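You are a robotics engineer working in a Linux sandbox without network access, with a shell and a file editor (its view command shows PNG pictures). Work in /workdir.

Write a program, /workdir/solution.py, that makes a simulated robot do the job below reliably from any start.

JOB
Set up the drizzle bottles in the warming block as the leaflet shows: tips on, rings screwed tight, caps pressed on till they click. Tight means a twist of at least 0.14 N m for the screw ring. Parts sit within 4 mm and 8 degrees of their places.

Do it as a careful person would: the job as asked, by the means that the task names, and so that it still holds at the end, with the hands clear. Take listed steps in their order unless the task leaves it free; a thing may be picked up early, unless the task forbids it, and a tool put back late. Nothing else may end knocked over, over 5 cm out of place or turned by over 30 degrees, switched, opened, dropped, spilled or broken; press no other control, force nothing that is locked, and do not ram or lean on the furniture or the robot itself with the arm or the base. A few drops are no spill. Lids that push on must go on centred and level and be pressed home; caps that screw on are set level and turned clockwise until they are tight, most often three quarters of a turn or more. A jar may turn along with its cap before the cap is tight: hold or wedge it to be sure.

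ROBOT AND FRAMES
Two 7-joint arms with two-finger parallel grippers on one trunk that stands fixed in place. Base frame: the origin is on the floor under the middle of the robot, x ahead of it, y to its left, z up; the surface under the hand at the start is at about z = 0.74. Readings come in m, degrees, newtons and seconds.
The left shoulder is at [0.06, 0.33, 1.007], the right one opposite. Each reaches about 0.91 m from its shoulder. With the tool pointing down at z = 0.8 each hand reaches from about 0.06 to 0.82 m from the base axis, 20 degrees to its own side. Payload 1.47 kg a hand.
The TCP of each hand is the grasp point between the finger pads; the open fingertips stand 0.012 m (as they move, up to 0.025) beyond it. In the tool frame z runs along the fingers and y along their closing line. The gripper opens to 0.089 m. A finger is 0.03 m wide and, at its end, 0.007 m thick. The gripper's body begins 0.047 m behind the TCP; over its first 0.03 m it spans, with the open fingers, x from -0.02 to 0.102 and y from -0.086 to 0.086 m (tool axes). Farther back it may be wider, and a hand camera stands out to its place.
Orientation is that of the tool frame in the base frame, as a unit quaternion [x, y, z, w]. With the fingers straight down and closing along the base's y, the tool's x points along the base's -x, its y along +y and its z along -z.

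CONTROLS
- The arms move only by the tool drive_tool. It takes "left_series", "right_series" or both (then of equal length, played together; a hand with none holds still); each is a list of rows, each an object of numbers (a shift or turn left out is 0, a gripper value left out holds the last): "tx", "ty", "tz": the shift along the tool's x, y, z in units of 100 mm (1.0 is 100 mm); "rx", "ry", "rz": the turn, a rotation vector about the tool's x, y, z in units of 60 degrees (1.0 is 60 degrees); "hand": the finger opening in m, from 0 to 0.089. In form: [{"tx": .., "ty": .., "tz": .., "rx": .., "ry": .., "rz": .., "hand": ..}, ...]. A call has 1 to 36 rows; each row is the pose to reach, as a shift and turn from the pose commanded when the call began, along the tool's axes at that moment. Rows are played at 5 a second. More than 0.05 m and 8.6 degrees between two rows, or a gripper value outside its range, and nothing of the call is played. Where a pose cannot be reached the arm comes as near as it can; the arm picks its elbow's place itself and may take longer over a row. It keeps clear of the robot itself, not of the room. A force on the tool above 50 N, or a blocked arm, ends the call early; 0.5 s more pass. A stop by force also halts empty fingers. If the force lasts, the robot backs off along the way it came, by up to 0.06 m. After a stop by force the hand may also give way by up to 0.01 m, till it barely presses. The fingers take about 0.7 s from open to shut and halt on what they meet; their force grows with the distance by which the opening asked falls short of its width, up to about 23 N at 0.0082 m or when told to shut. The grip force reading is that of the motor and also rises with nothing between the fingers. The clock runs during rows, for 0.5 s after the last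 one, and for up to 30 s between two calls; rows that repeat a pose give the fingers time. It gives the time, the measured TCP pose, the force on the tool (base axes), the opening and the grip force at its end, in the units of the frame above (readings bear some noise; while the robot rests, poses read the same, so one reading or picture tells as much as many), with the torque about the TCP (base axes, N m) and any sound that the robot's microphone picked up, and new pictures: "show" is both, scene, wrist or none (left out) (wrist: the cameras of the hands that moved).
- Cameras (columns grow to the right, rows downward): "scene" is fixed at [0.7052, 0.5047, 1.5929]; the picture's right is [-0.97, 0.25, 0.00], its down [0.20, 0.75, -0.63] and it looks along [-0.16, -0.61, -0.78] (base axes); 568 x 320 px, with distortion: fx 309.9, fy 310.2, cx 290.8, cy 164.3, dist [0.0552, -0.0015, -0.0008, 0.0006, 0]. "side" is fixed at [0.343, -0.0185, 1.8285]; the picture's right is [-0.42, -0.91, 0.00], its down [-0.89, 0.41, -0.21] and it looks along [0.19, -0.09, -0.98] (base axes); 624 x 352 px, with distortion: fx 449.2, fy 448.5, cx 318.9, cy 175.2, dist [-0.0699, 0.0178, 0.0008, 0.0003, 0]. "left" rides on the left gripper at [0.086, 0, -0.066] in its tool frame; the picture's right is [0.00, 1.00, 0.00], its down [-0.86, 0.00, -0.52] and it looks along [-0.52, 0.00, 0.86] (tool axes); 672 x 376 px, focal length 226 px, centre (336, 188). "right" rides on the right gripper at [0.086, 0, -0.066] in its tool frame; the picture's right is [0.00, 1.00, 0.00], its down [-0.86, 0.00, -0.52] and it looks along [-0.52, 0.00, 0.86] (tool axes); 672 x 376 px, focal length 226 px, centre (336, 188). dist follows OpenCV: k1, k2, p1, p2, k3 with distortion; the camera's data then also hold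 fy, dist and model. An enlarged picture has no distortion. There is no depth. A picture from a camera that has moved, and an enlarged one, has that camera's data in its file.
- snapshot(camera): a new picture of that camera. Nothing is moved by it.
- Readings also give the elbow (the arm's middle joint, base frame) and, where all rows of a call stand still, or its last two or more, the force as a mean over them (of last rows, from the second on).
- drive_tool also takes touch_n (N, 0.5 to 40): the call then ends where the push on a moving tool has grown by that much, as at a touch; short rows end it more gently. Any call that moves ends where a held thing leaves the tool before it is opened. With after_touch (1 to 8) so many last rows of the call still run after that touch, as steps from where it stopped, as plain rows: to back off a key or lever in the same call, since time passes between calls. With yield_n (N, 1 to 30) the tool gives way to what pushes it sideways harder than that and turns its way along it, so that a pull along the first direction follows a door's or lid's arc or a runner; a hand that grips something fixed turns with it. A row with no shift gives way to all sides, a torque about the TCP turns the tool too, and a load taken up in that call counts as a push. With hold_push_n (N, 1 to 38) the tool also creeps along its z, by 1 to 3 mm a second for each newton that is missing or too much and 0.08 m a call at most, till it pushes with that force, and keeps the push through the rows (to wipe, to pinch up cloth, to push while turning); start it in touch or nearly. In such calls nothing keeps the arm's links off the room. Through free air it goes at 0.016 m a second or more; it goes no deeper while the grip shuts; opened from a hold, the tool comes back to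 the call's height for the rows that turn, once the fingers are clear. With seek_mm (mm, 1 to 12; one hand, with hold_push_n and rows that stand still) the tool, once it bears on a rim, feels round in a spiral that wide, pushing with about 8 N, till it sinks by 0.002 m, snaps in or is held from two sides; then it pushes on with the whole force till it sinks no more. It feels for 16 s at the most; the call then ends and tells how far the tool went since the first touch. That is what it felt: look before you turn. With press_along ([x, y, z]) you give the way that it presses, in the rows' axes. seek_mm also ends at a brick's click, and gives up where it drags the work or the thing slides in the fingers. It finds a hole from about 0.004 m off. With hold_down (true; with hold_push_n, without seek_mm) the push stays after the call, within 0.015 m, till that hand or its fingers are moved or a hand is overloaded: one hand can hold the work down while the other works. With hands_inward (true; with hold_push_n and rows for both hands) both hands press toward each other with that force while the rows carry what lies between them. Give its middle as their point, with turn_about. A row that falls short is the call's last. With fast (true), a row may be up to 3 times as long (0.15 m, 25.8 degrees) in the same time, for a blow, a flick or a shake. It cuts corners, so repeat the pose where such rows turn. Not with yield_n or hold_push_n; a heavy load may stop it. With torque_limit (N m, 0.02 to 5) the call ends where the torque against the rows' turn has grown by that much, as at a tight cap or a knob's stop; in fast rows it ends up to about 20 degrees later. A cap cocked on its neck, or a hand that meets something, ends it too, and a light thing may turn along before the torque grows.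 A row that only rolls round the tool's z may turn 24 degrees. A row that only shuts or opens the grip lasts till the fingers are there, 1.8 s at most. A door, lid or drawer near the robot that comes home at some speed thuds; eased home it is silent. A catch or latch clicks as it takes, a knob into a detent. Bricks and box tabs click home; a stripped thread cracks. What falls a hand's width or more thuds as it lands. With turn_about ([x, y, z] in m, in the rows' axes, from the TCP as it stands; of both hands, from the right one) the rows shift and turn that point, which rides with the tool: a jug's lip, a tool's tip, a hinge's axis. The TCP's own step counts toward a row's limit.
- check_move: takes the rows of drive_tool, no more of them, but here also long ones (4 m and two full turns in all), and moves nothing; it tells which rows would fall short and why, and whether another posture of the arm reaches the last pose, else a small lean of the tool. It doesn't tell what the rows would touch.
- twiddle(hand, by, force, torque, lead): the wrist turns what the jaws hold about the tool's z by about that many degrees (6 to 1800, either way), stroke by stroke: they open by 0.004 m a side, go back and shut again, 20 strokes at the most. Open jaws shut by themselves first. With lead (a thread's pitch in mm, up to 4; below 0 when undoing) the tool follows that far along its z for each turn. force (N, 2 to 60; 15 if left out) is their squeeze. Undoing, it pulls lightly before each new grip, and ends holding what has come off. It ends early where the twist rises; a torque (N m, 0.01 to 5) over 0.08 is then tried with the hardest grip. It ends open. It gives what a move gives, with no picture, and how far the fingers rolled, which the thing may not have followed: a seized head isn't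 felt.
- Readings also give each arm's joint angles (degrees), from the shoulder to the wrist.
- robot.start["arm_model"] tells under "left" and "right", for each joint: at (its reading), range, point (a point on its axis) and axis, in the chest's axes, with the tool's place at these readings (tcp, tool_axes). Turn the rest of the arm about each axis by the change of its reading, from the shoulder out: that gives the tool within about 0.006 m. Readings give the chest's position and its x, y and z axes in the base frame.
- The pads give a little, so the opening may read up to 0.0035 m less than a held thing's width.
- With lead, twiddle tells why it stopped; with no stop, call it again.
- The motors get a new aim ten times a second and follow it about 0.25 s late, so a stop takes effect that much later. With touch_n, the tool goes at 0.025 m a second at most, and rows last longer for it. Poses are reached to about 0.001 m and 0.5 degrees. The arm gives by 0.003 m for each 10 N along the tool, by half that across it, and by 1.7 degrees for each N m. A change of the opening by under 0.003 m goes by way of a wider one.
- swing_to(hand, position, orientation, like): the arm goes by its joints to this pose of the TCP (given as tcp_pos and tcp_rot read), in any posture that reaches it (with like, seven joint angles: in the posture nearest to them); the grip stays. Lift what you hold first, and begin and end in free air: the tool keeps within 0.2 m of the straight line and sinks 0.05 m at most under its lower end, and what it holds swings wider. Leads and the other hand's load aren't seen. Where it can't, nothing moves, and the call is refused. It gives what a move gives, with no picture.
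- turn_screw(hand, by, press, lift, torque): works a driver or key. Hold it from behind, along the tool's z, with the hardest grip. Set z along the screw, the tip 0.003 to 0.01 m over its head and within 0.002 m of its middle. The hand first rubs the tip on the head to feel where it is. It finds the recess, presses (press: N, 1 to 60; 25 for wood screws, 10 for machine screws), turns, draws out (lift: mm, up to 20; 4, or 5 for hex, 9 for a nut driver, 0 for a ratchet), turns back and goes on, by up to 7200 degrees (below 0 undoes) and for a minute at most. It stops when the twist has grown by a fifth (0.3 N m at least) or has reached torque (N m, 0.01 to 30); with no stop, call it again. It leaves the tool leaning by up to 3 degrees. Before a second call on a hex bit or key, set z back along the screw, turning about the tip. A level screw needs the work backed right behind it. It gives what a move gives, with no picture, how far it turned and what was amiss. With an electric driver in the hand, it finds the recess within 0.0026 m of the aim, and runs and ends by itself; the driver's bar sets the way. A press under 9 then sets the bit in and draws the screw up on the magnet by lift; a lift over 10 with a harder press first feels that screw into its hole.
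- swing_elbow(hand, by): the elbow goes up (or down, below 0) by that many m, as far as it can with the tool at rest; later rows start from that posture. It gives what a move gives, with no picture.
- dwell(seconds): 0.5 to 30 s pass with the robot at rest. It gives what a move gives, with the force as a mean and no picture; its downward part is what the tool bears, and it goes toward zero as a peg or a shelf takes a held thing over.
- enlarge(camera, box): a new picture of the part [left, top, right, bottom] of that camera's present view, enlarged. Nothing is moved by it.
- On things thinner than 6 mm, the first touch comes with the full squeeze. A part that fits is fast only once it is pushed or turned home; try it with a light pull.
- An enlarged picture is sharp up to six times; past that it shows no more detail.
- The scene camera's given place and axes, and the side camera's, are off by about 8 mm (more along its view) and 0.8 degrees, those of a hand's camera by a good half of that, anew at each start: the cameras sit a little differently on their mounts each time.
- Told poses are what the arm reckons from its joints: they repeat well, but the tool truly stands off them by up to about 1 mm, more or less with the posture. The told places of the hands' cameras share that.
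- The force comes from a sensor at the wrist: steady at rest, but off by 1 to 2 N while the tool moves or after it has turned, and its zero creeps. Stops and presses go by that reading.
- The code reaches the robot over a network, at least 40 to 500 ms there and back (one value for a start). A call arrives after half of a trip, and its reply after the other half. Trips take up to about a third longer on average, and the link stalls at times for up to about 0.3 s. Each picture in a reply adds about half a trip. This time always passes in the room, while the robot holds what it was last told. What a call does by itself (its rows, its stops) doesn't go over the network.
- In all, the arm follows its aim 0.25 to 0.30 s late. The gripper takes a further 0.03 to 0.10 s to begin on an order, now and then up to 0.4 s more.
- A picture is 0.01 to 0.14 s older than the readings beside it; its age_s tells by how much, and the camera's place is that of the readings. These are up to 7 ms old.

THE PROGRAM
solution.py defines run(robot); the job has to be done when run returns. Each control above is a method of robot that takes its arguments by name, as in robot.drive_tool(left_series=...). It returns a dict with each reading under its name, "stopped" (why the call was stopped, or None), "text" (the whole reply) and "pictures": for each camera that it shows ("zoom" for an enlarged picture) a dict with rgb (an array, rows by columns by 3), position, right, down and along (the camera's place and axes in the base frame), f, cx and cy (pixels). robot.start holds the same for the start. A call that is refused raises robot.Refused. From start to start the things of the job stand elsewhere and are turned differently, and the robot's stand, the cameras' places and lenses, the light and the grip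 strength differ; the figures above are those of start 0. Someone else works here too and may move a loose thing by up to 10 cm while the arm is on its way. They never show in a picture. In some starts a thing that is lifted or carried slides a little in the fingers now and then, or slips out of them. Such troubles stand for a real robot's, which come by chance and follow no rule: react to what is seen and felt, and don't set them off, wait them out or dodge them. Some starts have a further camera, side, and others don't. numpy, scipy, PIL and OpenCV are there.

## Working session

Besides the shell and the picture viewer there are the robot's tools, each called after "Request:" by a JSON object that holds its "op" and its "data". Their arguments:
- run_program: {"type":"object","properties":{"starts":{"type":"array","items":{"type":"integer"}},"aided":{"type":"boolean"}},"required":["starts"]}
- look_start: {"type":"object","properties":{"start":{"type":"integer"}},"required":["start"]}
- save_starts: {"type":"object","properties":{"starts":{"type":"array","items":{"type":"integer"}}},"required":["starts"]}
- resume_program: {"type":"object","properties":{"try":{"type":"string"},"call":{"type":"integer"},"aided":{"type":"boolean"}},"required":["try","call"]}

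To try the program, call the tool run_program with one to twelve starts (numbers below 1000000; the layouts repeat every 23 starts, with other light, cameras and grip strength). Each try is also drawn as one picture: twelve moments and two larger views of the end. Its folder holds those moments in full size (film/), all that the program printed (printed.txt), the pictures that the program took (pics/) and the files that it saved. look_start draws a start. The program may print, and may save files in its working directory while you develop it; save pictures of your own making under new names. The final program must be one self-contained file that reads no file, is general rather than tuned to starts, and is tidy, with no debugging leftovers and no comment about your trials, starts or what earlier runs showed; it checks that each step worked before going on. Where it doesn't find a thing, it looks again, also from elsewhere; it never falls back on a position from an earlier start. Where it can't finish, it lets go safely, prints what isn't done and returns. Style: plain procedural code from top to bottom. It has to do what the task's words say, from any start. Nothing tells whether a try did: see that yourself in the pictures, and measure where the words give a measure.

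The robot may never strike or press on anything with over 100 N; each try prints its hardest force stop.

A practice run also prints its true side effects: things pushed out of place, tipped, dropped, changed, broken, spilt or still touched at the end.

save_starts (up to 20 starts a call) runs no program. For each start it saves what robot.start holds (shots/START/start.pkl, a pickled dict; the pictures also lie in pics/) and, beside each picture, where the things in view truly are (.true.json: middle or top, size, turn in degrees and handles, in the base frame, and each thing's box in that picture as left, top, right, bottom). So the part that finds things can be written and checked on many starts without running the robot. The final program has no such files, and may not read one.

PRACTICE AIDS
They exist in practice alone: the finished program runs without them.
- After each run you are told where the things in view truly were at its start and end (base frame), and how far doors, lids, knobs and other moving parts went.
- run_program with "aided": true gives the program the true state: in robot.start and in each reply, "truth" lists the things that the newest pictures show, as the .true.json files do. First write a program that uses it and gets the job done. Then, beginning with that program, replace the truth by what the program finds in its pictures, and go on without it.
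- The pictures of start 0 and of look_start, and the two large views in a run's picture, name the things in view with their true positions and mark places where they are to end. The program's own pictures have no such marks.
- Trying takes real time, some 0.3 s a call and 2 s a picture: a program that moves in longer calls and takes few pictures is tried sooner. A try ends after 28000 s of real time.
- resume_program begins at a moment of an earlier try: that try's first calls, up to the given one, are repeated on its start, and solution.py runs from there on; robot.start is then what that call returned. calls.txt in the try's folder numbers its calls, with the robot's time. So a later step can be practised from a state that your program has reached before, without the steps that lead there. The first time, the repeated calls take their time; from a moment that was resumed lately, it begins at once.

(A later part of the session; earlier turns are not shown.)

View /workdir/runs/012_start1/film.png

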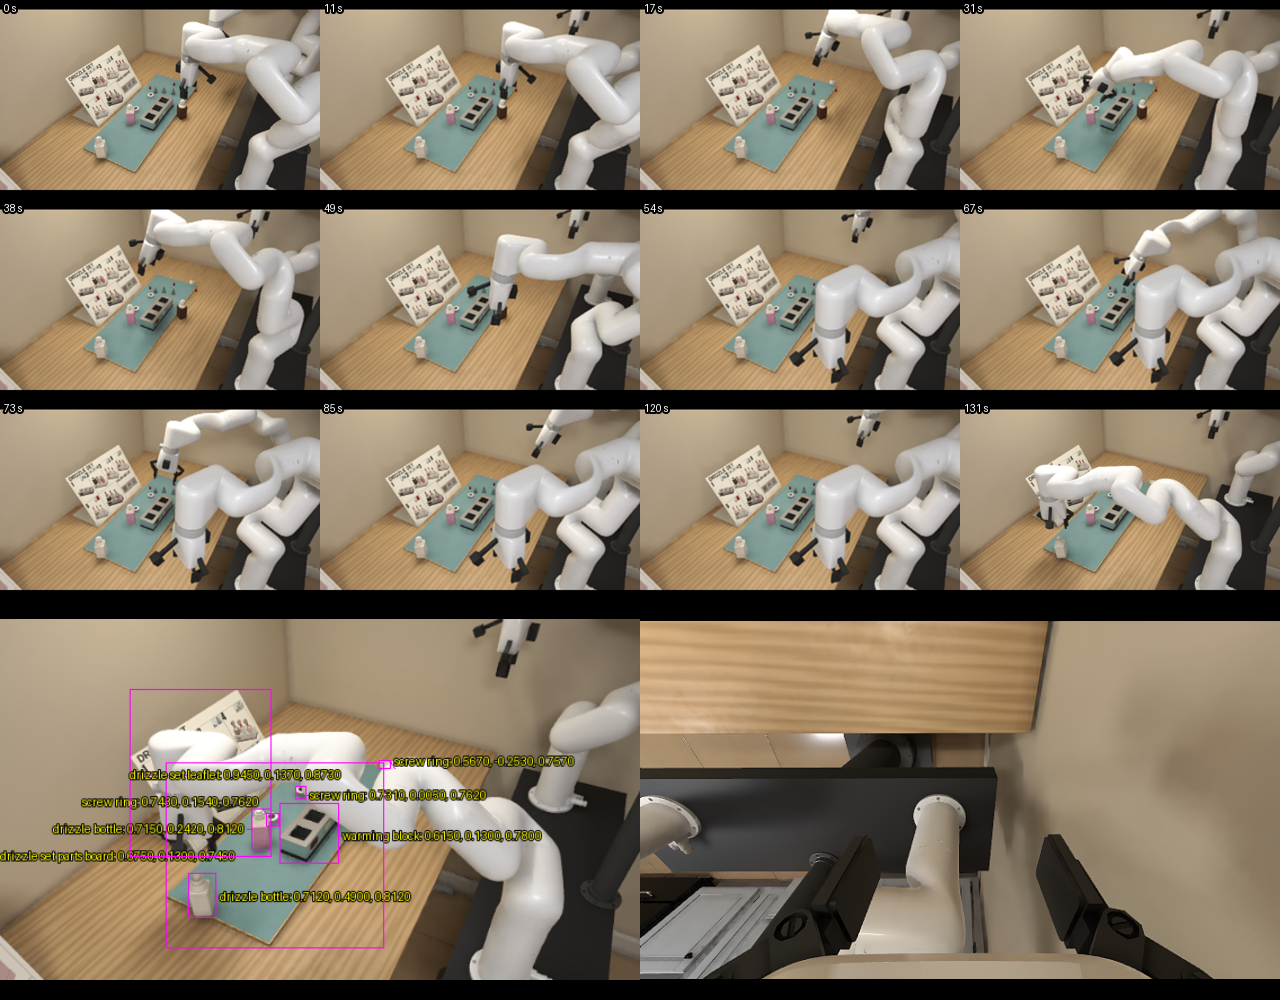

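```bash
cd /workdir/dev; ls; wc -l src/*; cat build.sh; cat dbg.py
```

```text
a.txt
b.txt
base0.py
build.sh
c.txt
cache_0.pkl
cache_11.pkl
cache_13.pkl
cache_14.pkl
cache_15.pkl
cache_16.pkl
cache_2.pkl
cache_22.pkl
cache_4.pkl
cache_5.pkl
cache_8.pkl
cache_9.pkl
dbg.py
ds.py
ds2.py
e1.py
e2.py
e3.py
ed.py
fake.py
lib.py
m1.png
m2.png
mont.py
prof.py
src
src_011
t1.py
t1.txt
t10.py
t11.py
t12.py
t13.py
t14.py
t15.py
t16.py
t17.py
t18.py
t19.py
t2.py
t20.py
t21.py
t22.py
t23.py
t24.py
t25.py
t26.py
t27.py
t28.py
t29.py
t3.py
t30.py
t31.py
t32.py
t4.py
t5.py
t6.py
t7.py
t8.py
t9.py
  212 src/p10_base.py
  223 src/p20_edges.py
   78 src/p22_block.py
  258 src/p25_find.py
  249 src/p30_motion.py
  206 src/p40_plan.py
  211 src/p45_look.py
  352 src/p50_job.py
 1789 total
#!/bin/sh
cd /workdir/dev; cat src/p*.py $1 > ../solution.py; python -m pyflakes ../solution.py 2>/dev/null; python -c "import ast;ast.parse(open('/workdir/solution.py').read())"; wc -l ../solution.py


# ======== development hooks
import resource, pickle, time, sys, traceback
np.set_printoptions(precision=1,suppress=True,linewidth=170)
_LOG=open('log.txt','w'); SHOTS=[]; LAST={'truth':[],'fit':None}
KINDS={'drizzle bottle':'bottle','piping tip':'tip','screw ring':'ring','tip cap':'cap'}
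def log(*a):
    print(f"{world.get('reading',{}).get('clock',0):6.1f}",*a,file=_LOG,flush=True)
def pack(p):
    q=dict(p); q['rgb']=cv2.imencode('.png',p['rgb'])[1]; return q
def col(p): return filling_of(p) if p['kind']=='bottle' else ''
def mm(v): return np.round(np.asarray(v)*1e3,1)
def err(part):
    T=[t for t in LAST['truth'] if KINDS.get(t['name'])==part['kind']]
    if not T: return ''
    c=centre_of(part); t=min(T,key=lambda t:length(np.array(t['centre'])-c))
    return f"err{mm(c-np.array(t['centre']))} tilt {tilt_of(part['pose']):.0f}/{t['tilt']}"
def snap_world():
    import copy
    return copy.deepcopy({k:v for k,v in world.items() if k not in('reading','dice')}|{'reading':{k:v for k,v in world['reading'].items() if k!='pictures'}})
def hook(name,before=None,after=None):
    f=globals()[name]
    def g(*a,**k):
        s=before(*a,**k) if before else None
        r=f(*a,**k)
        if after: after(r,s,*a,**k)
        return r
    globals()[name]=g
class Spy:
    def __init__(s,r): s.r=r; s.Refused=r.Refused; s.start=r.start
    def __getattr__(s,n):
        f=getattr(s.r,n)
        def g(**k):
            try: r=f(**k)
            except s.Refused as e: log('   REFUSED',n,str(e)[:300]); raise
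            if r.get('truth'): LAST['truth']=r['truth']
            if n=='enlarge':
                h=k['camera']; st=[x.name for x in traceback.extract_stack()]
                tag=[x for x in st if x in('survey','look_closely','find_well','find_stack','find_grip','inspect')][-1]
                SHOTS.append(dict(tag=tag,hand=h,pic=pack(r['pictures']['zoom']),tool=tool_pose(h),opening=opening_of(h),truth=r.get('truth'),world=snap_world(),clock=world['reading']['clock']))
            elif n=='twiddle': log('   twiddle',r.get('fingers rolled'),r.get('strokes'),r['stopped'],r.get('heard'),r[k['hand']+'_tcp_pos'],r[k['hand']+'_ft_force'],r[k['hand']+'_joint angles'][6])
            else:
                if r['stopped'] and 'as much as was asked' not in r['stopped']: log('   STOPPED',n,r['stopped'][:250])
                if r.get('heard'): log('   heard',r['heard'])
                if 'short' in r['text'] or 'near as' in r['text']: log('   TEXT',[l for l in r['text'].splitlines() if 'short' in l or 'near as' in l])
            return r
        return g
def plan_txt(p):
    t=p['tool']; return f"{p['hand']} w{p['well']} c{p['cost']:.1f} pick{angle_between(p['pick'][:3,2],-UP):.0f} b{np.degrees(np.arctan2(t[0,2],-t[2,2])):.0f}"
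def after_survey(r,s,robot):
    log('survey',world['labels'],'block',mm(world['block'][:3,3]),f"cpu{time.process_time()-s:.0f}")
    LAST['truth']=[t for x in SHOTS if x['tag']=='survey' and x['truth'] for t in x['truth']][-200:]
    for p in world['parts']:
        if p['well'] is None: log('   ',p['kind'],col(p),f"{p['share']:.2f}",mm(centre_of(p)).round(),f"t{tilt_of(p['pose']):.0f}",err(p))
hook('survey',lambda robot:time.process_time(),after_survey)
hook('take_up',lambda robot,part,plan:log('TAKE',part['kind'],col(part),mm(centre_of(part)).round(),f"t{tilt_of(part['pose']):.0f}",plan_txt(plan)),
     lambda r,s,robot,part,plan:log('   held',[(h,opening_of(h)) for h in world['held']]))
hook('poise',None,lambda r,s,*a:log('   plan',plan_txt(r)))
hook('polish',None,lambda r,s,*a:LAST.update(fit=r))
hook('fit_near',None,lambda r,s,*a:LAST.update(fit=r))
hook('look_closely',lambda robot,hand,part:centre_of(part),lambda r,s,robot,hand,part:log(f"   close #{len(SHOTS)-2} {LAST['fit']['share']:.2f} moved{mm(centre_of(part)-s)}",col(part),err(part)))
hook('seat',lambda robot,hand,o:log('SEAT',world['held'][hand]['kind'],hand,o['well'],f"c{o['cost']:.1f}"))
hook('lay_down',lambda robot,hand:log('LAY',world['held'][hand]['kind'],world['held'][hand]['lay_at']))
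hook('tighten',lambda robot,ring:log('TIGHTEN',ring['well']))
hook('take_off',lambda robot,p:log('TAKE OFF',p['kind'],p['well']))
hook('roll_over',lambda *a:log('ROLL OVER'))
hook('tip_shows',None,lambda r,s,*a:LAST['share']<0.4 and log('   tip_shows',round(LAST['share'],2)))
hook('fit_edges',None,lambda r,s,*a,**k:LAST.update(share=r[1]))
hook('clear_way',None,lambda r,s,hand,t,n:r is None and log('   NO WAY',hand,mm(t[:3,3]),joints_of(hand)))
hook('review',lambda robot,w:log('REVIEW',w))
def seat_at(well): return (stack_in(well)[-1]['pose'] if stack_in(well) else world['block'])[:3,3].copy()
for _n in('find_well','find_stack'): hook(_n,lambda robot,hand,well:seat_at(well),lambda r,s,robot,hand,well:log(f"   seat #{len(SHOTS)-2}",r,f"moved{mm(seat_at(well)-s)}",*([f"{LAST['fit']['share']:.2f}",err(stack_in(well)[-1])] if stack_in(well) else [round(LAST['share'],2),mm(world['block'][:3,3])])))
def held_now(hand): p=world['held'][hand]; return dict(p,pose=tool_pose(hand)@p['grip'])
hook('find_grip',lambda robot,hand:held_now(hand),lambda r,s,robot,hand:log(f"   grip #{len(SHOTS)-1} {LAST['fit']['share']:.2f} moved{mm(centre_of(held_now(hand))-centre_of(s))} turned{angle_between(s['pose'][:3,2],held_now(hand)['pose'][:3,2]):.1f}",'prior',err(s),'fit',err(held_now(hand))))
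hook('inspect',lambda robot,hand,part:centre_of(part),lambda r,s,robot,hand,part:log(f"   inspect #{len(SHOTS)-2} {LAST['fit']['share']:.2f}",None if r is None else mm(r),f"moved{mm(centre_of(part)-s)[:2]}",err(LAST['fit'])))
hook('feel_toward',None,lambda r,s,robot,hand,*a:(r[0]['stopped'] or r[1]>0.002) and log(f"   feel short {mm(r[1])} F{r[0][hand+'_ft_force']} open {opening_of(hand)}",'touch' if r[0]['stopped'] else ''))
hook('take_stock',lambda robot:log('SETBACK',sys.exc_info()[1]))
_run=run
def run(robot):
    try: _run(Spy(robot))
    except Exception: log(traceback.format_exc()); print(traceback.format_exc())
    log('END',steps_left(),f"cpu{time.process_time():.0f}",'MB',resource.getrusage(0).ru_maxrss//1024)
    pickle.dump(SHOTS,open('shots.pkl','wb'))
```

```bash
cd /workdir/dev; for f in $(ls src/*.py | head -4); do echo "#### $f"; cat $f; done | head -700
```

```text
#### src/p10_base.py
"""Sets up the drizzle bottles in the warming block: bottles, tips, screw rings, caps."""
import functools
import itertools

import cv2
import numpy as np
from scipy.spatial.transform import Rotation

# ---------------------------------------------------------------------------------------------
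# Measures (m) of the set and of the robot
# ---------------------------------------------------------------------------------------------
HANDS = ("left", "right")
SIDE = {"left": 1, "right": -1}
UP = np.array([0.0, 0.0, 1.0])
TABLE_Z = 0.74
BOARD_SIZE = np.array([0.30, 0.74, 0.012])
BOARD_AHEAD = 0.06
BLOCK_SIZE = np.array([0.080, 0.236, 0.056])
WELLS = range(3)
WELL_PITCH, WELL_MOUTH, WELL_DEPTH = 0.076, 0.049, 0.042

# Outlines of the round parts as (radius, height over the foot), from the foot up.
PROFILE = {
    "bottle": [(0.021, 0.082), (0.0193, 0.0885), (0.013, 0.0945), (0.0128, 0.113), (0.0088, 0.113),
               (0.0088, 0.117), (0.0071, 0.120)],
    "tip": [(0.0125, 0.0), (0.0125, 0.0015), (0.0104, 0.0015), (0.0104, 0.015), (0.005, 0.032),
            (0.003, 0.032), (0.003, 0.0387), (0.002, 0.040)],
    "ring": [(0.01805, 0.0), (0.01805, 0.019), (0.0169, 0.020)],
    "cap": [(0.00695, 0.0), (0.0069, 0.0158), (0.0055, 0.018)],
}
# Circles on them that show as edges even inside the silhouette.
CREASES = {
    "bottle": [(0.0071, 0.120), (0.0128, 0.113)],
    "tip": [(0.0125, 0.0015), (0.01045, 0.0015), (0.005, 0.032), (0.002, 0.040), (0.0096, 0.0)],
    "ring": [(0.0109, 0.020), (0.0169, 0.020), (0.01805, 0.0), (0.0149, 0.0)],
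    "cap": [(0.00695, 0.0), (0.0038, 0.0), (0.0055, 0.018)],
}
HEIGHT = {"bottle": 0.120, "tip": 0.040, "ring": 0.020, "cap": 0.018}
RADIUS = {"bottle": 0.022, "tip": 0.0125, "ring": 0.018, "cap": 0.007}
BODY_HEIGHT, BODY_ROUNDING = 0.082, 0.005
BODY_CORE = np.array([RADIUS["bottle"], RADIUS["bottle"], BODY_HEIGHT / 2]) - BODY_ROUNDING
WIDTH = {"bottle": 0.044, "tip": 0.0208, "ring": 0.036, "cap": 0.014}
REST_TILTS = {"bottle": (0, 90), "tip": (0, 107), "ring": (0, 90, 180), "cap": (0, 90, 180)}

# The parts in the leaflet's order, with the height of each one's foot over the bottle's foot.
SEAT = {"bottle": 0.0, "tip": 0.113, "ring": 0.098, "cap": 0.145}
THREAD_START, THREAD_PITCH = 0.107, 0.002
TOP_GRIP = 0.031
TIGHT = 0.2
MOST_STEPS, MOST_SETBACKS = 120, 25

CAMERA_ON_TOOL = np.array([[0.0, -0.856, -0.517, 0.086], [1.0, 0.0, 0.0, 0.0], [0.0, -0.517, 0.856, -0.066],
                           [0.0, 0.0, 0.0, 1.0]])
WIDE_OPEN = 0.089

world = {}


# ---------------------------------------------------------------------------------------------
# Geometry
# ---------------------------------------------------------------------------------------------
def length(v):
    return np.linalg.norm(v, axis=-1)


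def unit(v):
    v = np.asarray(v, float)
    return v / np.maximum(length(v), 1e-12)[..., None]


def dot(a, b):
    return np.sum(a * b, axis=-1)


def apply(rot, v):
    return np.einsum("...ij,...j->...i", rot, v)


def turn(axis, degrees):
    """Rotation matrices about unit axes; axes and angles broadcast."""
    cross = np.cross(np.eye(3), np.asarray(axis, float)[..., None, :])
    angle = np.radians(degrees)[..., None, None]
    return np.eye(3) + np.sin(angle) * cross + (1 - np.cos(angle)) * (cross @ cross)


def angle_about(axis, a, b):
    """The turn about axis, in degrees, that brings a toward b."""
    return np.degrees(np.arctan2(dot(axis, np.cross(a, b)), dot(a, b) - dot(a, axis) * dot(b, axis)))


def angle_between(a, b):
    return np.degrees(np.arccos(np.clip(dot(unit(a), unit(b)), -1, 1)))


def wrap(degrees, period=360.0):
    return (degrees + period / 2) % period - period / 2


def frame(rot=np.eye(3), at=(0.0, 0.0, 0.0)):
    """4 x 4 poses from rotations and places."""
    rot, at = np.asarray(rot, float), np.asarray(at, float)
    pose = np.zeros(np.broadcast_shapes(rot.shape[:-2], at.shape[:-1]) + (4, 4))
    pose[..., :3, :3], pose[..., :3, 3], pose[..., 3, 3] = rot, at, 1.0
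    return pose


def inverse(pose):
    back = np.swapaxes(pose[..., :3, :3], -1, -2)
    return frame(back, -apply(back, pose[..., :3, 3]))


def place(pose, points):
    """Points (n x 3) of a pose's own frame in the outer frame."""
    return np.asarray(points) @ np.swapaxes(pose[..., :3, :3], -1, -2) + pose[..., None, :3, 3]


def shifted(pose, by):
    return frame(pose[..., :3, :3], pose[..., :3, 3] + by)


def backed_off(pose, by):
    return shifted(pose, -by * pose[..., :3, 2])


def alike(a, b, within):
    """Whether poses point and are rolled nearly the same and lie within a distance of each other."""
    return ((np.sum(a[..., :3, :3] * b[..., :3, :3], (-1, -2)) > 2.85)
            & (length(a[..., :3, 3] - b[..., :3, 3]) < within))


def tool_axes(heading, lean):
    """Fingers down, the camera on the side of heading; the fingers lean that way by lean degrees."""
    return turn(UP, heading) @ turn([0, 1, 0], -np.asarray(lean, float)) @ np.diag([1.0, -1.0, -1.0])


# ---------------------------------------------------------------------------------------------
# Arm kinematics
# ---------------------------------------------------------------------------------------------
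def load_arms(start):
    chest = frame(np.array(start["chest axes"]).T, start["chest position"])
    world["arms"] = {}
    for hand in HANDS:
        model = start["arm_model"][hand]
        axes = Rotation.from_matrix(np.array(model["tool_axes"]).T).as_matrix()
        world["arms"][hand] = dict(
            at=np.array(model["at"]), range=np.array(model["range"]), point=place(chest, model["point"]),
            axis=unit(model["axis"]) @ chest[:3, :3].T, tool=chest @ frame(axes, model["tcp"]))


def joint_motion(arm, joint, change):
    rot = turn(arm["axis"][joint], change)
    return frame(rot, arm["point"][joint] - rot @ arm["point"][joint])


def forward(hand, joints):
    """Tool pose, elbow and wrist for joint angles."""
    arm = world["arms"][hand]
    pose, marks = frame(), []
    for joint in range(7):
        pose = pose @ joint_motion(arm, joint, joints[..., joint] - arm["at"][joint])
        marks.append(place(pose, arm["point"][joint:joint + 1])[..., 0, :])
    return pose @ arm["tool"], marks[3], marks[4]


def solve_turn(axis, a, b, value):
    """Both turns of a about axis after which its dot product with b is value (NaN where none)."""
    along = dot(a, axis) * dot(b, axis)
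    size = np.hypot(dot(a, b) - along, dot(axis, np.cross(a, b)))
    with np.errstate(invalid="ignore", divide="ignore"):
        spread = np.degrees(np.arccos((value - along) / size))
    return angle_about(axis, a, b) + np.stack([spread, -spread])


def postures(hand, poses, near=None):
    """For each tool pose the handiest joint angles and how awkward they are (inf: out of reach).

    With near, the way from those joint angles counts too."""
    arm = world["arms"][hand]
    axis, shoulder, elbow, wrist = arm["axis"], arm["point"][0], arm["point"][3], arm["point"][4]
    roll = np.arange(-160.0, 161.0, 5.0) - arm["at"][6]
    six = (poses @ inverse(arm["tool"]))[:, None] @ joint_motion(arm, 6, -roll)
    reach = place(six, [wrist])[..., 0, :] - shoulder
    bends = solve_turn(axis[3], wrist - elbow, shoulder - elbow,
                       (length(wrist - elbow) ** 2 + length(shoulder - elbow) ** 2 - length(reach) ** 2) / 2)
    bend = np.where(wrap(bends[0] + arm["at"][3]) > wrap(bends[1] + arm["at"][3]), bends[0], bends[1])
    bent = turn(axis[3], bend)
    own_reach = apply(bent, wrist - elbow) + elbow - shoulder
    aim = turn(unit(np.cross(own_reach, reach)), angle_between(own_reach, reach))
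    hinge = apply(six[..., :3, :3], axis[5])
    swivel = solve_turn(unit(reach), apply(aim @ bent, axis[4]), hinge, axis[4] @ axis[5])
    upper = turn(unit(reach), swivel) @ aim
    rest = np.swapaxes(upper @ bent, -1, -2) @ six[..., :3, :3]
    fifth = angle_about(axis[4], axis[5], apply(rest, axis[5]))
    sixth = angle_about(axis[5], axis[4], apply(turn(axis[4], -fifth) @ rest, axis[4]))
    upper_axis = apply(upper, axis[2])
    second = solve_turn(axis[1], axis[2], axis[0], upper_axis @ axis[0])
    first = angle_about(axis[0], apply(turn(axis[1], second), axis[2]), upper_axis)
    third = angle_about(axis[2], axis[1], apply(turn(axis[1], -second) @ turn(axis[0], -first) @ upper, axis[1]))
    joints = wrap(np.stack(np.broadcast_arrays(first, second, third, bend, fifth, sixth, roll), -1) + arm["at"])
    slack = np.minimum(joints - arm["range"][:, 0], arm["range"][:, 1] - joints)
    elbow_at = apply(upper, elbow - shoulder)
    hoist = dot(unit(np.cross(np.cross(reach, elbow_at), reach)), unit(np.cross(np.cross(reach, UP), reach)))
    cost = (3.0 * (1 - hoist) + np.sum(np.clip(1 - slack / 50.0, 0, 1) ** 2, -1) * 2.0
            + np.clip((length(reach) - 0.59) / 0.04, 0, None) ** 2 + np.clip(np.abs(joints[..., 4]) / 30 - 2.5, 0, None)
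            + 0.3 * np.sum((joints[..., [0, 2, 4]] / 120.0) ** 2, -1))
    if near is not None:
        cost = cost + np.sum(((joints - np.reshape(near, (-1, 1, 7))) / 40.0) ** 2, -1)
    fits = (slack.min(-1) > 10) & (length(reach) < 0.640) & (hoist > 0.2) & (np.abs(joints[..., 4]) < 120)
    cost = np.moveaxis(np.where(fits & np.isfinite(cost), cost, np.inf), 2, 0).reshape(len(poses), -1)
    joints = np.moveaxis(joints, 2, 0).reshape(len(poses), -1, 7)
    best = np.arange(len(poses)), cost.argmin(1)
    return np.nan_to_num(joints[best]), cost[best]
#### src/p20_edges.py


# ---------------------------------------------------------------------------------------------
# Pictures and the edges in them
# ---------------------------------------------------------------------------------------------
def told_camera(picture):
    axes = Rotation.from_matrix(np.array([picture["right"], picture["down"], picture["along"]]).T).as_matrix()
    return frame(axes, picture["position"])


def make_view(picture, hand, tool, opening):
    """A hand camera's picture with its colour gradients, scaled by brightness and grain."""
    colour = cv2.GaussianBlur(picture["rgb"].astype(np.float32), (0, 0), 0.9)
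    level = cv2.GaussianBlur(colour.mean(2), (0, 0), 4.0)[..., None] + 25.0
    gx = cv2.Sobel(colour, cv2.CV_32F, 1, 0) / (8 * level)
    gy = cv2.Sobel(colour, cv2.CV_32F, 0, 1) / (8 * level)
    tensor = np.dstack([dot(gx, gx), dot(gx, gy), dot(gy, gy)])
    grain = np.median(tensor[..., 0] + tensor[..., 2])
    return dict(hand=hand, told=told_camera(picture), tool=tool, opening=opening, colour=colour.astype(np.uint8),
                f=picture["f"], middle=np.array([picture["cx"], picture["cy"]]) - 0.5,
                tensor=tensor / (8.0 * grain + 3e-4), blinds=[])


def camera_of(view):
    return view["told"] @ world["mount"][view["hand"]]


def pixels(view, seen):
    """Pixel places of points given in the camera's frame."""
    return seen[..., :2] / np.maximum(seen[..., 2:], 1e-3) * view["f"] + view["middle"]


def project(view, points):
    return pixels(view, place(inverse(camera_of(view)), points))


def in_picture(view, uv, border=3):
    rows, columns = view["colour"].shape[:2]
    return (uv.min(-1) > border) & (uv[..., 0] < columns - 1 - border) & (uv[..., 1] < rows - 1 - border)


def sample(image, uv):
    """Image values at a two-dimensional array of pixel places."""
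    return cv2.remap(image, uv.astype(np.float32), None, cv2.INTER_LINEAR).astype(np.float32)


def edge_strength(tensor, normal):
    """How strong an edge across normal is; edges that run another way count for nothing."""
    nx, ny = normal[..., 0], normal[..., 1]
    across = tensor[..., 0] * nx * nx + 2 * tensor[..., 1] * nx * ny + tensor[..., 2] * ny * ny
    return np.maximum(0, 4 * across - 3 * (tensor[..., 0] + tensor[..., 2]))


def finger_boxes(tool, opening):
    """The fingers and their links as boxes (pose, half sizes)."""
    end, pad = fingertip(opening), opening / 2
    return [(tool @ frame(at=[0, side * (pad + out), end - back]), half) for side in (-1, 1)
            for out, back, half in ((0.004, 0.022, [0.0165, 0.0036, 0.0235]), (0.009, 0.033, [0.012, 0.006, 0.023]),
                                    (0.02, 0.062, [0.017, 0.023, 0.022]))]


def hidden(points, eye, boxes):
    """Which points have a box between them and the eye."""
    if not boxes:
        return np.zeros(len(points), bool)
    into = inverse(np.array([pose for pose, _ in boxes]))
    half = np.array([half for _, half in boxes])[:, None]
    start = place(into, points)
    way = place(into, [eye]) - start
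    way = np.where(np.abs(way) < 1e-9, 1e-9, way)
    near, far = (-np.sign(way) * half - start) / way, (np.sign(way) * half - start) / way
    return (np.maximum(near.max(-1), 0) < np.minimum(far.min(-1), 1)).any(0)


def hidden_in(view, points, boxes):
    """Which points the fingers, what they hold or the boxes hide in a view."""
    return hidden(points, camera_of(view)[:3, 3], finger_boxes(view["tool"], view["opening"]) + view["blinds"] + boxes)


def segments(starts, ends, spacing):
    """Points along straight edges, with their directions."""
    counts = np.ceil(length(ends - starts) / spacing).astype(int)
    index = np.repeat(np.arange(len(counts)), counts)
    share = (np.arange(counts.sum()) - np.repeat(np.cumsum(counts) - counts, counts) + 0.5) / counts[index]
    return starts[index] + share[:, None] * (ends - starts)[index], unit(ends - starts)[index]


def rectangle(middle, half):
    corners = np.array([[1, 1, 0], [-1, 1, 0], [-1, -1, 0], [1, -1, 0]]) * [half[0], half[1], 0] + middle
    return corners, np.roll(corners, -1, 0)


def block_outline(eye, spacing):
    """The edges of the block's top face; each has that face on its left."""
    loops = [rectangle([0, 0, 0], BLOCK_SIZE / 2)]
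    loops += [rectangle([0, k * WELL_PITCH, 0], [WELL_MOUTH / 2] * 2)[::-1] for k in (-1, 0, 1)]
    return segments(np.vstack([a for a, _ in loops]), np.vstack([b for _, b in loops]), 0.003)


def body_outline(eye, spacing):
    """The silhouette of a bottle's rounded square body."""
    half, middle = BODY_CORE, UP * BODY_HEIGHT / 2
    starts, ends = [], []
    for (a, b, c), sb, sc in itertools.product(((0, 1, 2), (1, 2, 0), (2, 0, 1)), (-1, 1), (-1, 1)):
        along, nb, nc = np.eye(3)[a], sb * np.eye(3)[b], sc * np.eye(3)[c]
        at = middle + nb * half[b] + nc * half[c]
        if ((eye - at) @ nb) * ((eye - at) @ nc) < 0:
            at = at + BODY_ROUNDING * unit(nb * abs((eye - at) @ nc) + nc * abs((eye - at) @ nb))
            starts.append(at - along * half[a])
            ends.append(at + along * half[a])
    return segments(np.array(starts), np.array(ends), spacing)


def part_edges(kind, eye, spacing):
    """Points and directions of a part's silhouette and creases as seen from eye, all in the part's frame."""
    profile = np.array(PROFILE[kind])
    radius, height = profile[:, 0], profile[:, 1]
    closed = np.vstack([[0, height[0]], profile, [0, height[-1]]])
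    normals = unit(np.diff(closed, axis=0)[:, ::-1] * [1, -1])
< truncated lines 334-419 >
...place(moved[1:], points)) - uv, normal).T * 100
                terms.append((slopes, sigma, normal, shown) + edge_peaks(view, uv, normal, int(2.5 * sigma) + 1))
        step = np.zeros(len(spread))
        for _ in range(5):
            stiffness, pull, support, in_sight = np.eye(len(spread)), -x / spread, 0.0, 0.0
            for slopes, sigma, normal, shown, offset, weight in terms:
                near = weight * np.exp(-0.5 * ((offset - (slopes @ step)[:, None]) / sigma) ** 2)
                trust = near.sum(1) / (near.sum(1) + 0.25) / sigma ** 2 * min(1.0, 16 / len(near))
                stiffness += slopes.T @ (slopes * trust[:, None])
                pull += slopes.T @ (trust * (near * offset).sum(1) / (near.sum(1) + 1e-9))
                support, in_sight = support + shown * even_share(near.max(1), normal), in_sight + shown
            step = np.linalg.solve(stiffness, pull)
        x, share = x + step * spread, support / max(in_sight, 0.4 + 0.3 * len(terms))
    return x, share


def nudge(x):
    """Poses from shifts (m) and turns (degrees), six numbers each."""
    return frame(Rotation.from_rotvec(x[..., 3:6], degrees=True).as_matrix(), x[..., :3])
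#### src/p22_block.py


# ---------------------------------------------------------------------------------------------
# The block, its labels, and the hand cameras' true places on their mounts
# ---------------------------------------------------------------------------------------------
def block_at(block, x):
    """The block's pose after shifts along x, y, z and a turn about z."""
    return block @ nudge(x @ np.eye(6)[[0, 1, 2, 5]])


def fit_block(views, block, spread, boxes=()):
    """The block's pose fitted to the views, or None if it isn't near the given one."""
    x, share = fit_edges(views, block_outline, lambda x, view: inverse(camera_of(view)) @ block_at(block, x),
                         spread, [0.004, 0.003, 0.002, 0.001, 0.0005], boxes)
    return block_at(block, x) if share > 0.35 else None


def spot_block(view, boxes=()):
    """The pose of the block's top from the edges of its face and wells, or None."""
    top, cell, found = TABLE_Z + BOARD_SIZE[2] + BLOCK_SIZE[2], 0.002, []
    grid = np.stack(np.meshgrid(np.arange(-0.4, 0.4, cell), np.arange(-0.4, 0.4, cell), [0.0], indexing="ij"), -1)
    points, tangents = block_outline(None, None)
    middle = np.ceil(BLOCK_SIZE[:2] / 2 / cell).astype(int)
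    stencils = np.zeros((2, *(2 * middle + 1)), np.float32)
    stencils[(slice(None), *(np.round(points[:, :2] / cell).astype(int) + middle).T)] = np.cross(UP, tangents).T[:2]
    for yaw in range(-45, 46, 3):
        plane = frame(turn(UP, yaw), [0.6, 0.03, top])
        uv = project(view, place(plane, grid.reshape(-1, 3))).reshape(len(grid), -1, 2)
        shade = cv2.GaussianBlur(np.log(sample(view["colour"], uv).mean(2) + 10), (0, 0), 1.0)
        slopes = np.tanh(np.array(np.gradient(shade)) / 0.06) * in_picture(view, uv, 8)
        worth = sum(cv2.filter2D(slope, -1, stencil) for slope, stencil in zip(slopes, stencils)) / len(points)
        found.append((worth.max(), plane @ frame(at=grid[np.unravel_index(worth.argmax(), worth.shape)][0])))
    worth, pose = max(found, key=lambda entry: entry[0])
    if worth < 0.45:
        return None
    x, _ = fit_edges([view], block_outline, lambda x, view: inverse(camera_of(view)) @ block_at(pose, x),
                     [0.01, 0.01, 0.01, 4.0], [0.004, 0.003, 0.002, 0.001], boxes)
    return shifted(block_at(pose, x), -x[2] * UP)


def calibrate(hand, views, block):
    """Fits the camera's place on its mount and the block's pose to views of the block. Returns that pose or None."""
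    x, share = fit_edges(views, block_outline,
                         lambda x, view: inverse(view["told"] @ nudge(x[..., :6])) @ block_at(block, x[..., 6:]),
                         [0.005, 0.005, 0.008, 0.6, 0.6, 0.6, 0.01, 0.01, 0.001, 2.0],
                         [0.01, 0.008, 0.006, 0.004, 0.002, 0.001, 0.0005, 0.0005])
    if share < 0.5:
        return None
    world["mount"][hand] = nudge(x[:6])
    return block_at(block, x[6:])


def colours_at(views, points, normals, boxes):
    """The colours of surface points wherever a view faces them."""
    colours = []
    for view in views:
        uv = project(view, points)
        facing = dot(unit(camera_of(view)[:3, 3] - points), normals) > 0.2
        colours += list(sample(view["colour"], uv[None])[0][facing & in_picture(view, uv)
                                                            & ~hidden_in(view, points, boxes)] + 1.0)
    return np.reshape(colours, (-1, 3))


def pinkness(colour):
    return np.log(np.sqrt(colour[..., 0] * colour[..., 2]) / colour[..., 1])


def read_labels(views, boxes):
    """The colour that the label under each well names, from right to left, or None if they don't show."""
    patch = np.array([[-BLOCK_SIZE[0] / 2 - 0.001, y, z] for y in (-0.012, 0, 0.012) for z in (-0.017, -0.022)])
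    seen = [colours_at(views, place(world["block"], patch + [0, k * WELL_PITCH, 0]), -world["block"][:3, 0], boxes)
            for k in (-1, 0, 1)]
    if min(len(colours) for colours in seen) < 3:
        return None
    colours = np.array([np.median(colours, 0) for colours in seen])
    dark = colours.sum(1).argmin()
    pink = np.argmax(np.where(np.arange(3) == dark, -np.inf, pinkness(colours)))
    return ["dark" if k == dark else "pink" if k == pink else "white" for k in range(3)]
#### src/p25_find.py


# ---------------------------------------------------------------------------------------------
# Finding the loose parts
# ---------------------------------------------------------------------------------------------
LEAST_SHARE = {"bottle": 0.3, "tip": 0.22, "ring": 0.33, "cap": 0.28}


def resting_turns(kind):
    """The ways a part may stand, lie or lean, as rotations."""
    tilts = {"bottle": {0: range(0, 90, 15), 90: range(0, 360, 8)},
             "tip": {0: [0], 107: range(0, 360, 18)},
             "ring": {0: [0], 180: [0], 22: range(0, 360, 45), 40: range(0, 360, 40), 90: range(0, 360, 20)},
             "cap": {0: [0], 180: [0], 90: range(0, 360, 24)}}[kind]
    turns = [turn(UP, yaw) @ turn([0, 1, 0], tilt) for tilt in tilts for yaw in tilts[tilt]]
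    on_edge = [turn(UP, yaw) @ turn([0, 1, 0], 90) @ turn(UP, 45) for yaw in range(0, 360, 12)]
    return np.array(turns + on_edge * (kind == "bottle"))


def lowest(kind, pose):
    """The height of a part's lowest point."""
    upward = pose[..., 2, :3]
    if kind == "bottle":
        return pose[..., 2, 3] + upward[..., 2] * BODY_HEIGHT / 2 - np.abs(upward) @ BODY_CORE - BODY_ROUNDING
    radius, height = np.array(PROFILE[kind]).T
    return pose[..., 2, 3] + np.min(upward[..., 2:] * height - length(upward[..., :2])[..., None] * radius, -1)


def centre_of(part):
    return place(part["pose"], [UP * HEIGHT[part["kind"]] / 2])[0]


def anchor_of(kind):
    """The point of a part by which it is spotted."""
    return UP * (0.105 if kind == "bottle" else HEIGHT[kind] / 2)


def inside(box, points, margin=0.0):
    """Which points lie over or under a box."""
    return (np.abs(place(inverse(box[0]), points)[..., :2]) < np.asarray(box[1])[:2] + margin).all(-1)


def floors_near(spot, reach):
    """The heights of the surfaces within reach of a spot."""
    board = world["board"], BOARD_SIZE / 2
    there = [not inside(board, [spot], -reach)[0], inside(board, [spot], reach)[0], inside(block_box(), [spot])[0]]
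    return np.array([TABLE_Z, TABLE_Z + BOARD_SIZE[2], TABLE_Z + BOARD_SIZE[2] + BLOCK_SIZE[2]])[there]


def edge_maps(view):
    """Coarse maps of how near an edge lies, for eight directions, and the size of their cells in pixels."""
    if "maps" not in view:
        camera = camera_of(view)
        cell = max(1, round(0.0011 * view["f"] * -camera[2, 2] / (camera[2, 3] - TABLE_Z)))
        maps = []
        for angle in np.arange(8) * np.pi / 8:
            strength = edge_strength(view["tensor"], np.array([np.cos(angle), np.sin(angle)], np.float32))
            strength = cv2.dilate(strength / (2 + strength), np.ones((cell, cell), np.uint8))
            maps.append(cv2.GaussianBlur(strength[cell // 2::cell, cell // 2::cell], (0, 0), 0.9))
        view["maps"] = (np.array(maps) * 255 + 0.5).astype(np.uint8), cell
    return view["maps"]


def busy_spots(views, height, middle, half, boxes, most):
    """Places at a height where all views show edges that run several ways."""
    grid = np.stack(np.meshgrid(*(np.arange(m - h, m + h, 0.004) for m, h in zip(middle, half)), [height],
                                indexing="ij"), -1)[:, :, 0]
    total, count = np.zeros(grid.shape[:2]), np.zeros(grid.shape[:2])
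    for view in views:
        if "busy" not in view:
            energy = view["tensor"][..., :1] + view["tensor"][..., 2:]
            mean = cv2.GaussianBlur(view["tensor"] * energy / (2 + energy ** 2), (0, 0), 5.0 * edge_maps(view)[1])
            view["busy"] = (mean[..., 0] + mean[..., 2]) / 2 - np.hypot((mean[..., 0] - mean[..., 2]) / 2, mean[..., 1])
        uv = project(view, grid)
        shown = in_picture(view, uv, 6) & ~hidden_in(view, grid.reshape(-1, 3), boxes).reshape(total.shape)
        total += shown * np.log(np.maximum(sample(view["busy"], uv), 0) + 0.004)
        count += shown
    busy = np.exp(total / np.maximum(count, 1)) * (count > 0)
    peaks = (busy == cv2.dilate(busy, np.ones((5, 5), np.uint8))) & (busy > 0.03)
    return list(grid[peaks][np.argsort(-busy[peaks])[:most]])


def views_on(views, spot, boxes):
    """The three views that look most steeply down on a spot."""
    good = [view for view in views
            if in_picture(view, project(view, [spot]), 8)[0] and not hidden_in(view, spot[None], boxes)[0]]
    return sorted(good, key=lambda view: unit(spot - camera_of(view)[:3, 3])[2])[:3]


def fit_stack(views, layers, pose, pivot, spread, widths, boxes, floor=None):
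    """Fits the pose of the lowest of some stacked parts; spread is for shifts, and for turns about the pivot height.

    With floor, the part rests at that height."""
    kind, middle = next(iter(layers)), frame(at=UP * pivot)

    def pose_at(x):
        moved = shifted(pose @ middle @ nudge(x * [0, 0, 0, 1, 1, 1]) @ inverse(middle), x[..., :3])
        return moved if floor is None else shifted(moved, (floor + x[..., 2] - lowest(kind, moved))[..., None] * UP)

    spread = np.array(spread) * ([1] * 5 + [1 if kind == "bottle" else 0.01])
    x, share = fit_edges(views, outline_of(layers), lambda x, view: inverse(camera_of(view)) @ pose_at(x),
                         spread, widths, boxes)
    return dict(kind=kind, pose=pose_at(x), share=share, floor=floor)


def fit_part(views, kind, pose, spread, widths, boxes, floor=None):
    return fit_stack(views, {kind: 0.0}, pose, HEIGHT[kind] / 2, spread, widths, boxes, floor)


def best_of(fits):
    return max(fits, key=lambda part: part["share"], default=None)


def scan(views, kind, spot, reach, boxes):
    """Tries every resting pose of a kind of part around spot (for a bottle: its neck) and fits the best ones."""
    steps = np.arange(-reach, reach + 0.001, 0.002)
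    grid = np.array(list(itertools.product(spot[0] + steps, spot[1] + steps, floors_near(spot, reach + 0.02))))
    anchor, outline, ranked = anchor_of(kind), outline_of({kind: 0.0}), []
    for rot in resting_turns(kind):
        rise = (rot @ anchor)[2] - lowest(kind, frame(rot))
        if np.abs(grid[:, 2] + rise - spot[2]).min() > 0.045:
            continue
        anchors = grid + UP * rise
        total, count = np.zeros(len(grid)), 0
        for view in views:
            to_camera = inverse(camera_of(view)) @ frame(rot, anchors.mean(0) - rot @ anchor)
            _, uv, normal, _ = visible_edges(view, outline, to_camera, boxes, 1.6)
            maps, cell = edge_maps(view)
            shift = project(view, anchors) - project(view, [anchors.mean(0)])
            u, v = np.moveaxis(((uv[:, None] + shift + 0.5) / cell).astype(int), -1, 0)
            bins = np.round(np.arctan2(normal[:, 1], normal[:, 0]) * 8 / np.pi).astype(int) % 8
            total += maps[bins[:, None], v.clip(0, maps.shape[1] - 1), u.clip(0, maps.shape[2] - 1)].sum(0) / 255
            count += len(uv)
        best = total.argmax()
        ranked.append((total[best] / (count + 10), frame(rot, anchors[best] - rot @ anchor), grid[best, 2]))
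    ranked.sort(key=lambda entry: -entry[0])
    return [fit_part(views, kind, pose, [0.004, 0.004, 0.002, 8, 8, 8], [0.002, 0.0015, 0.001, 0.0005, 0.0003], boxes, floor)
            for worth, pose, floor in ranked[:4] if worth > 0.17]


def polish(views, fits, boxes):
    """The best of some fits after each has been shaken out of near misses and tried end for end."""
    dice, kind, better = np.random.default_rng(0), fits[0]["kind"], []
    flips = [frame()] + [frame(turn([0, 1, 0], 180), UP * HEIGHT[kind])] * (180 in REST_TILTS[kind])
    for part, flip in itertools.product(fits, flips):
        for _ in range(4):
            shaken = part["pose"] @ flip @ nudge(dice.normal(size=6) * [0.0007, 0.0007, 0.0007, 3, 3, 1])
            better.append(fit_part(views, kind, shaken, [0.003, 0.003, 0.002, 6, 6, 6],
                                   [0.0007, 0.0005, 0.0003, 0.0002], boxes, part["floor"]))
    return best_of(fits + better)


def tilt_of(pose):
    return angle_between(pose[:3, 2], UP)


def squared_up(part, within=10):
    """A part's pose with its y level and, if it nearly stands or lies flat, doing so exactly."""
    kind, pose = part["kind"], part["pose"]
    tilt = tilt_of(pose)
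    tilt = next((rest for rest in REST_TILTS[kind] if abs(rest - tilt) < within), tilt)
    ahead = pose[:3, 0] if tilt in (0, 180) else pose[:3, 2]
    rot = turn(UP, np.degrees(np.arctan2(ahead[1], ahead[0]))) @ turn([0, 1, 0], tilt)
    return frame(rot, centre_of(part) - rot[:, 2] * HEIGHT[kind] / 2)


def wall_colours(views, pose, radius, heights, out, boxes):
    """The colours along a line up a part's wall on the side that faces out."""
    return colours_at(views, place(pose, radius * out + np.outer(heights, UP)), pose[:3, :3] @ out, boxes)


def bottle_tints(views, pose, boxes):
    """The colour of a bottle's filling against that of its neck, for each view and each side or edge facing it."""
    tints = []
    for view, angle in itertools.product(views, range(0, 360, 45)):
        out, (radius, facing) = turn(UP, angle)[:, 0], (0.0285, 0.45) if angle % 90 else (0.022, 0.3)
        if unit(camera_of(view)[:3, 3] - place(pose, [UP * BODY_HEIGHT / 2])[0]) @ pose[:3, :3] @ out > facing:
            body = wall_colours([view], pose, radius, (0.015, 0.03, 0.045, 0.06, 0.072), out, boxes)
            neck = wall_colours([view], pose, 0.0128, (0.098, 0.103, 0.108), out, boxes)
            if min(len(body), len(neck)) > 1:
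                tints.append(np.median(body, 0) / np.median(neck, 0))
    return tints
```

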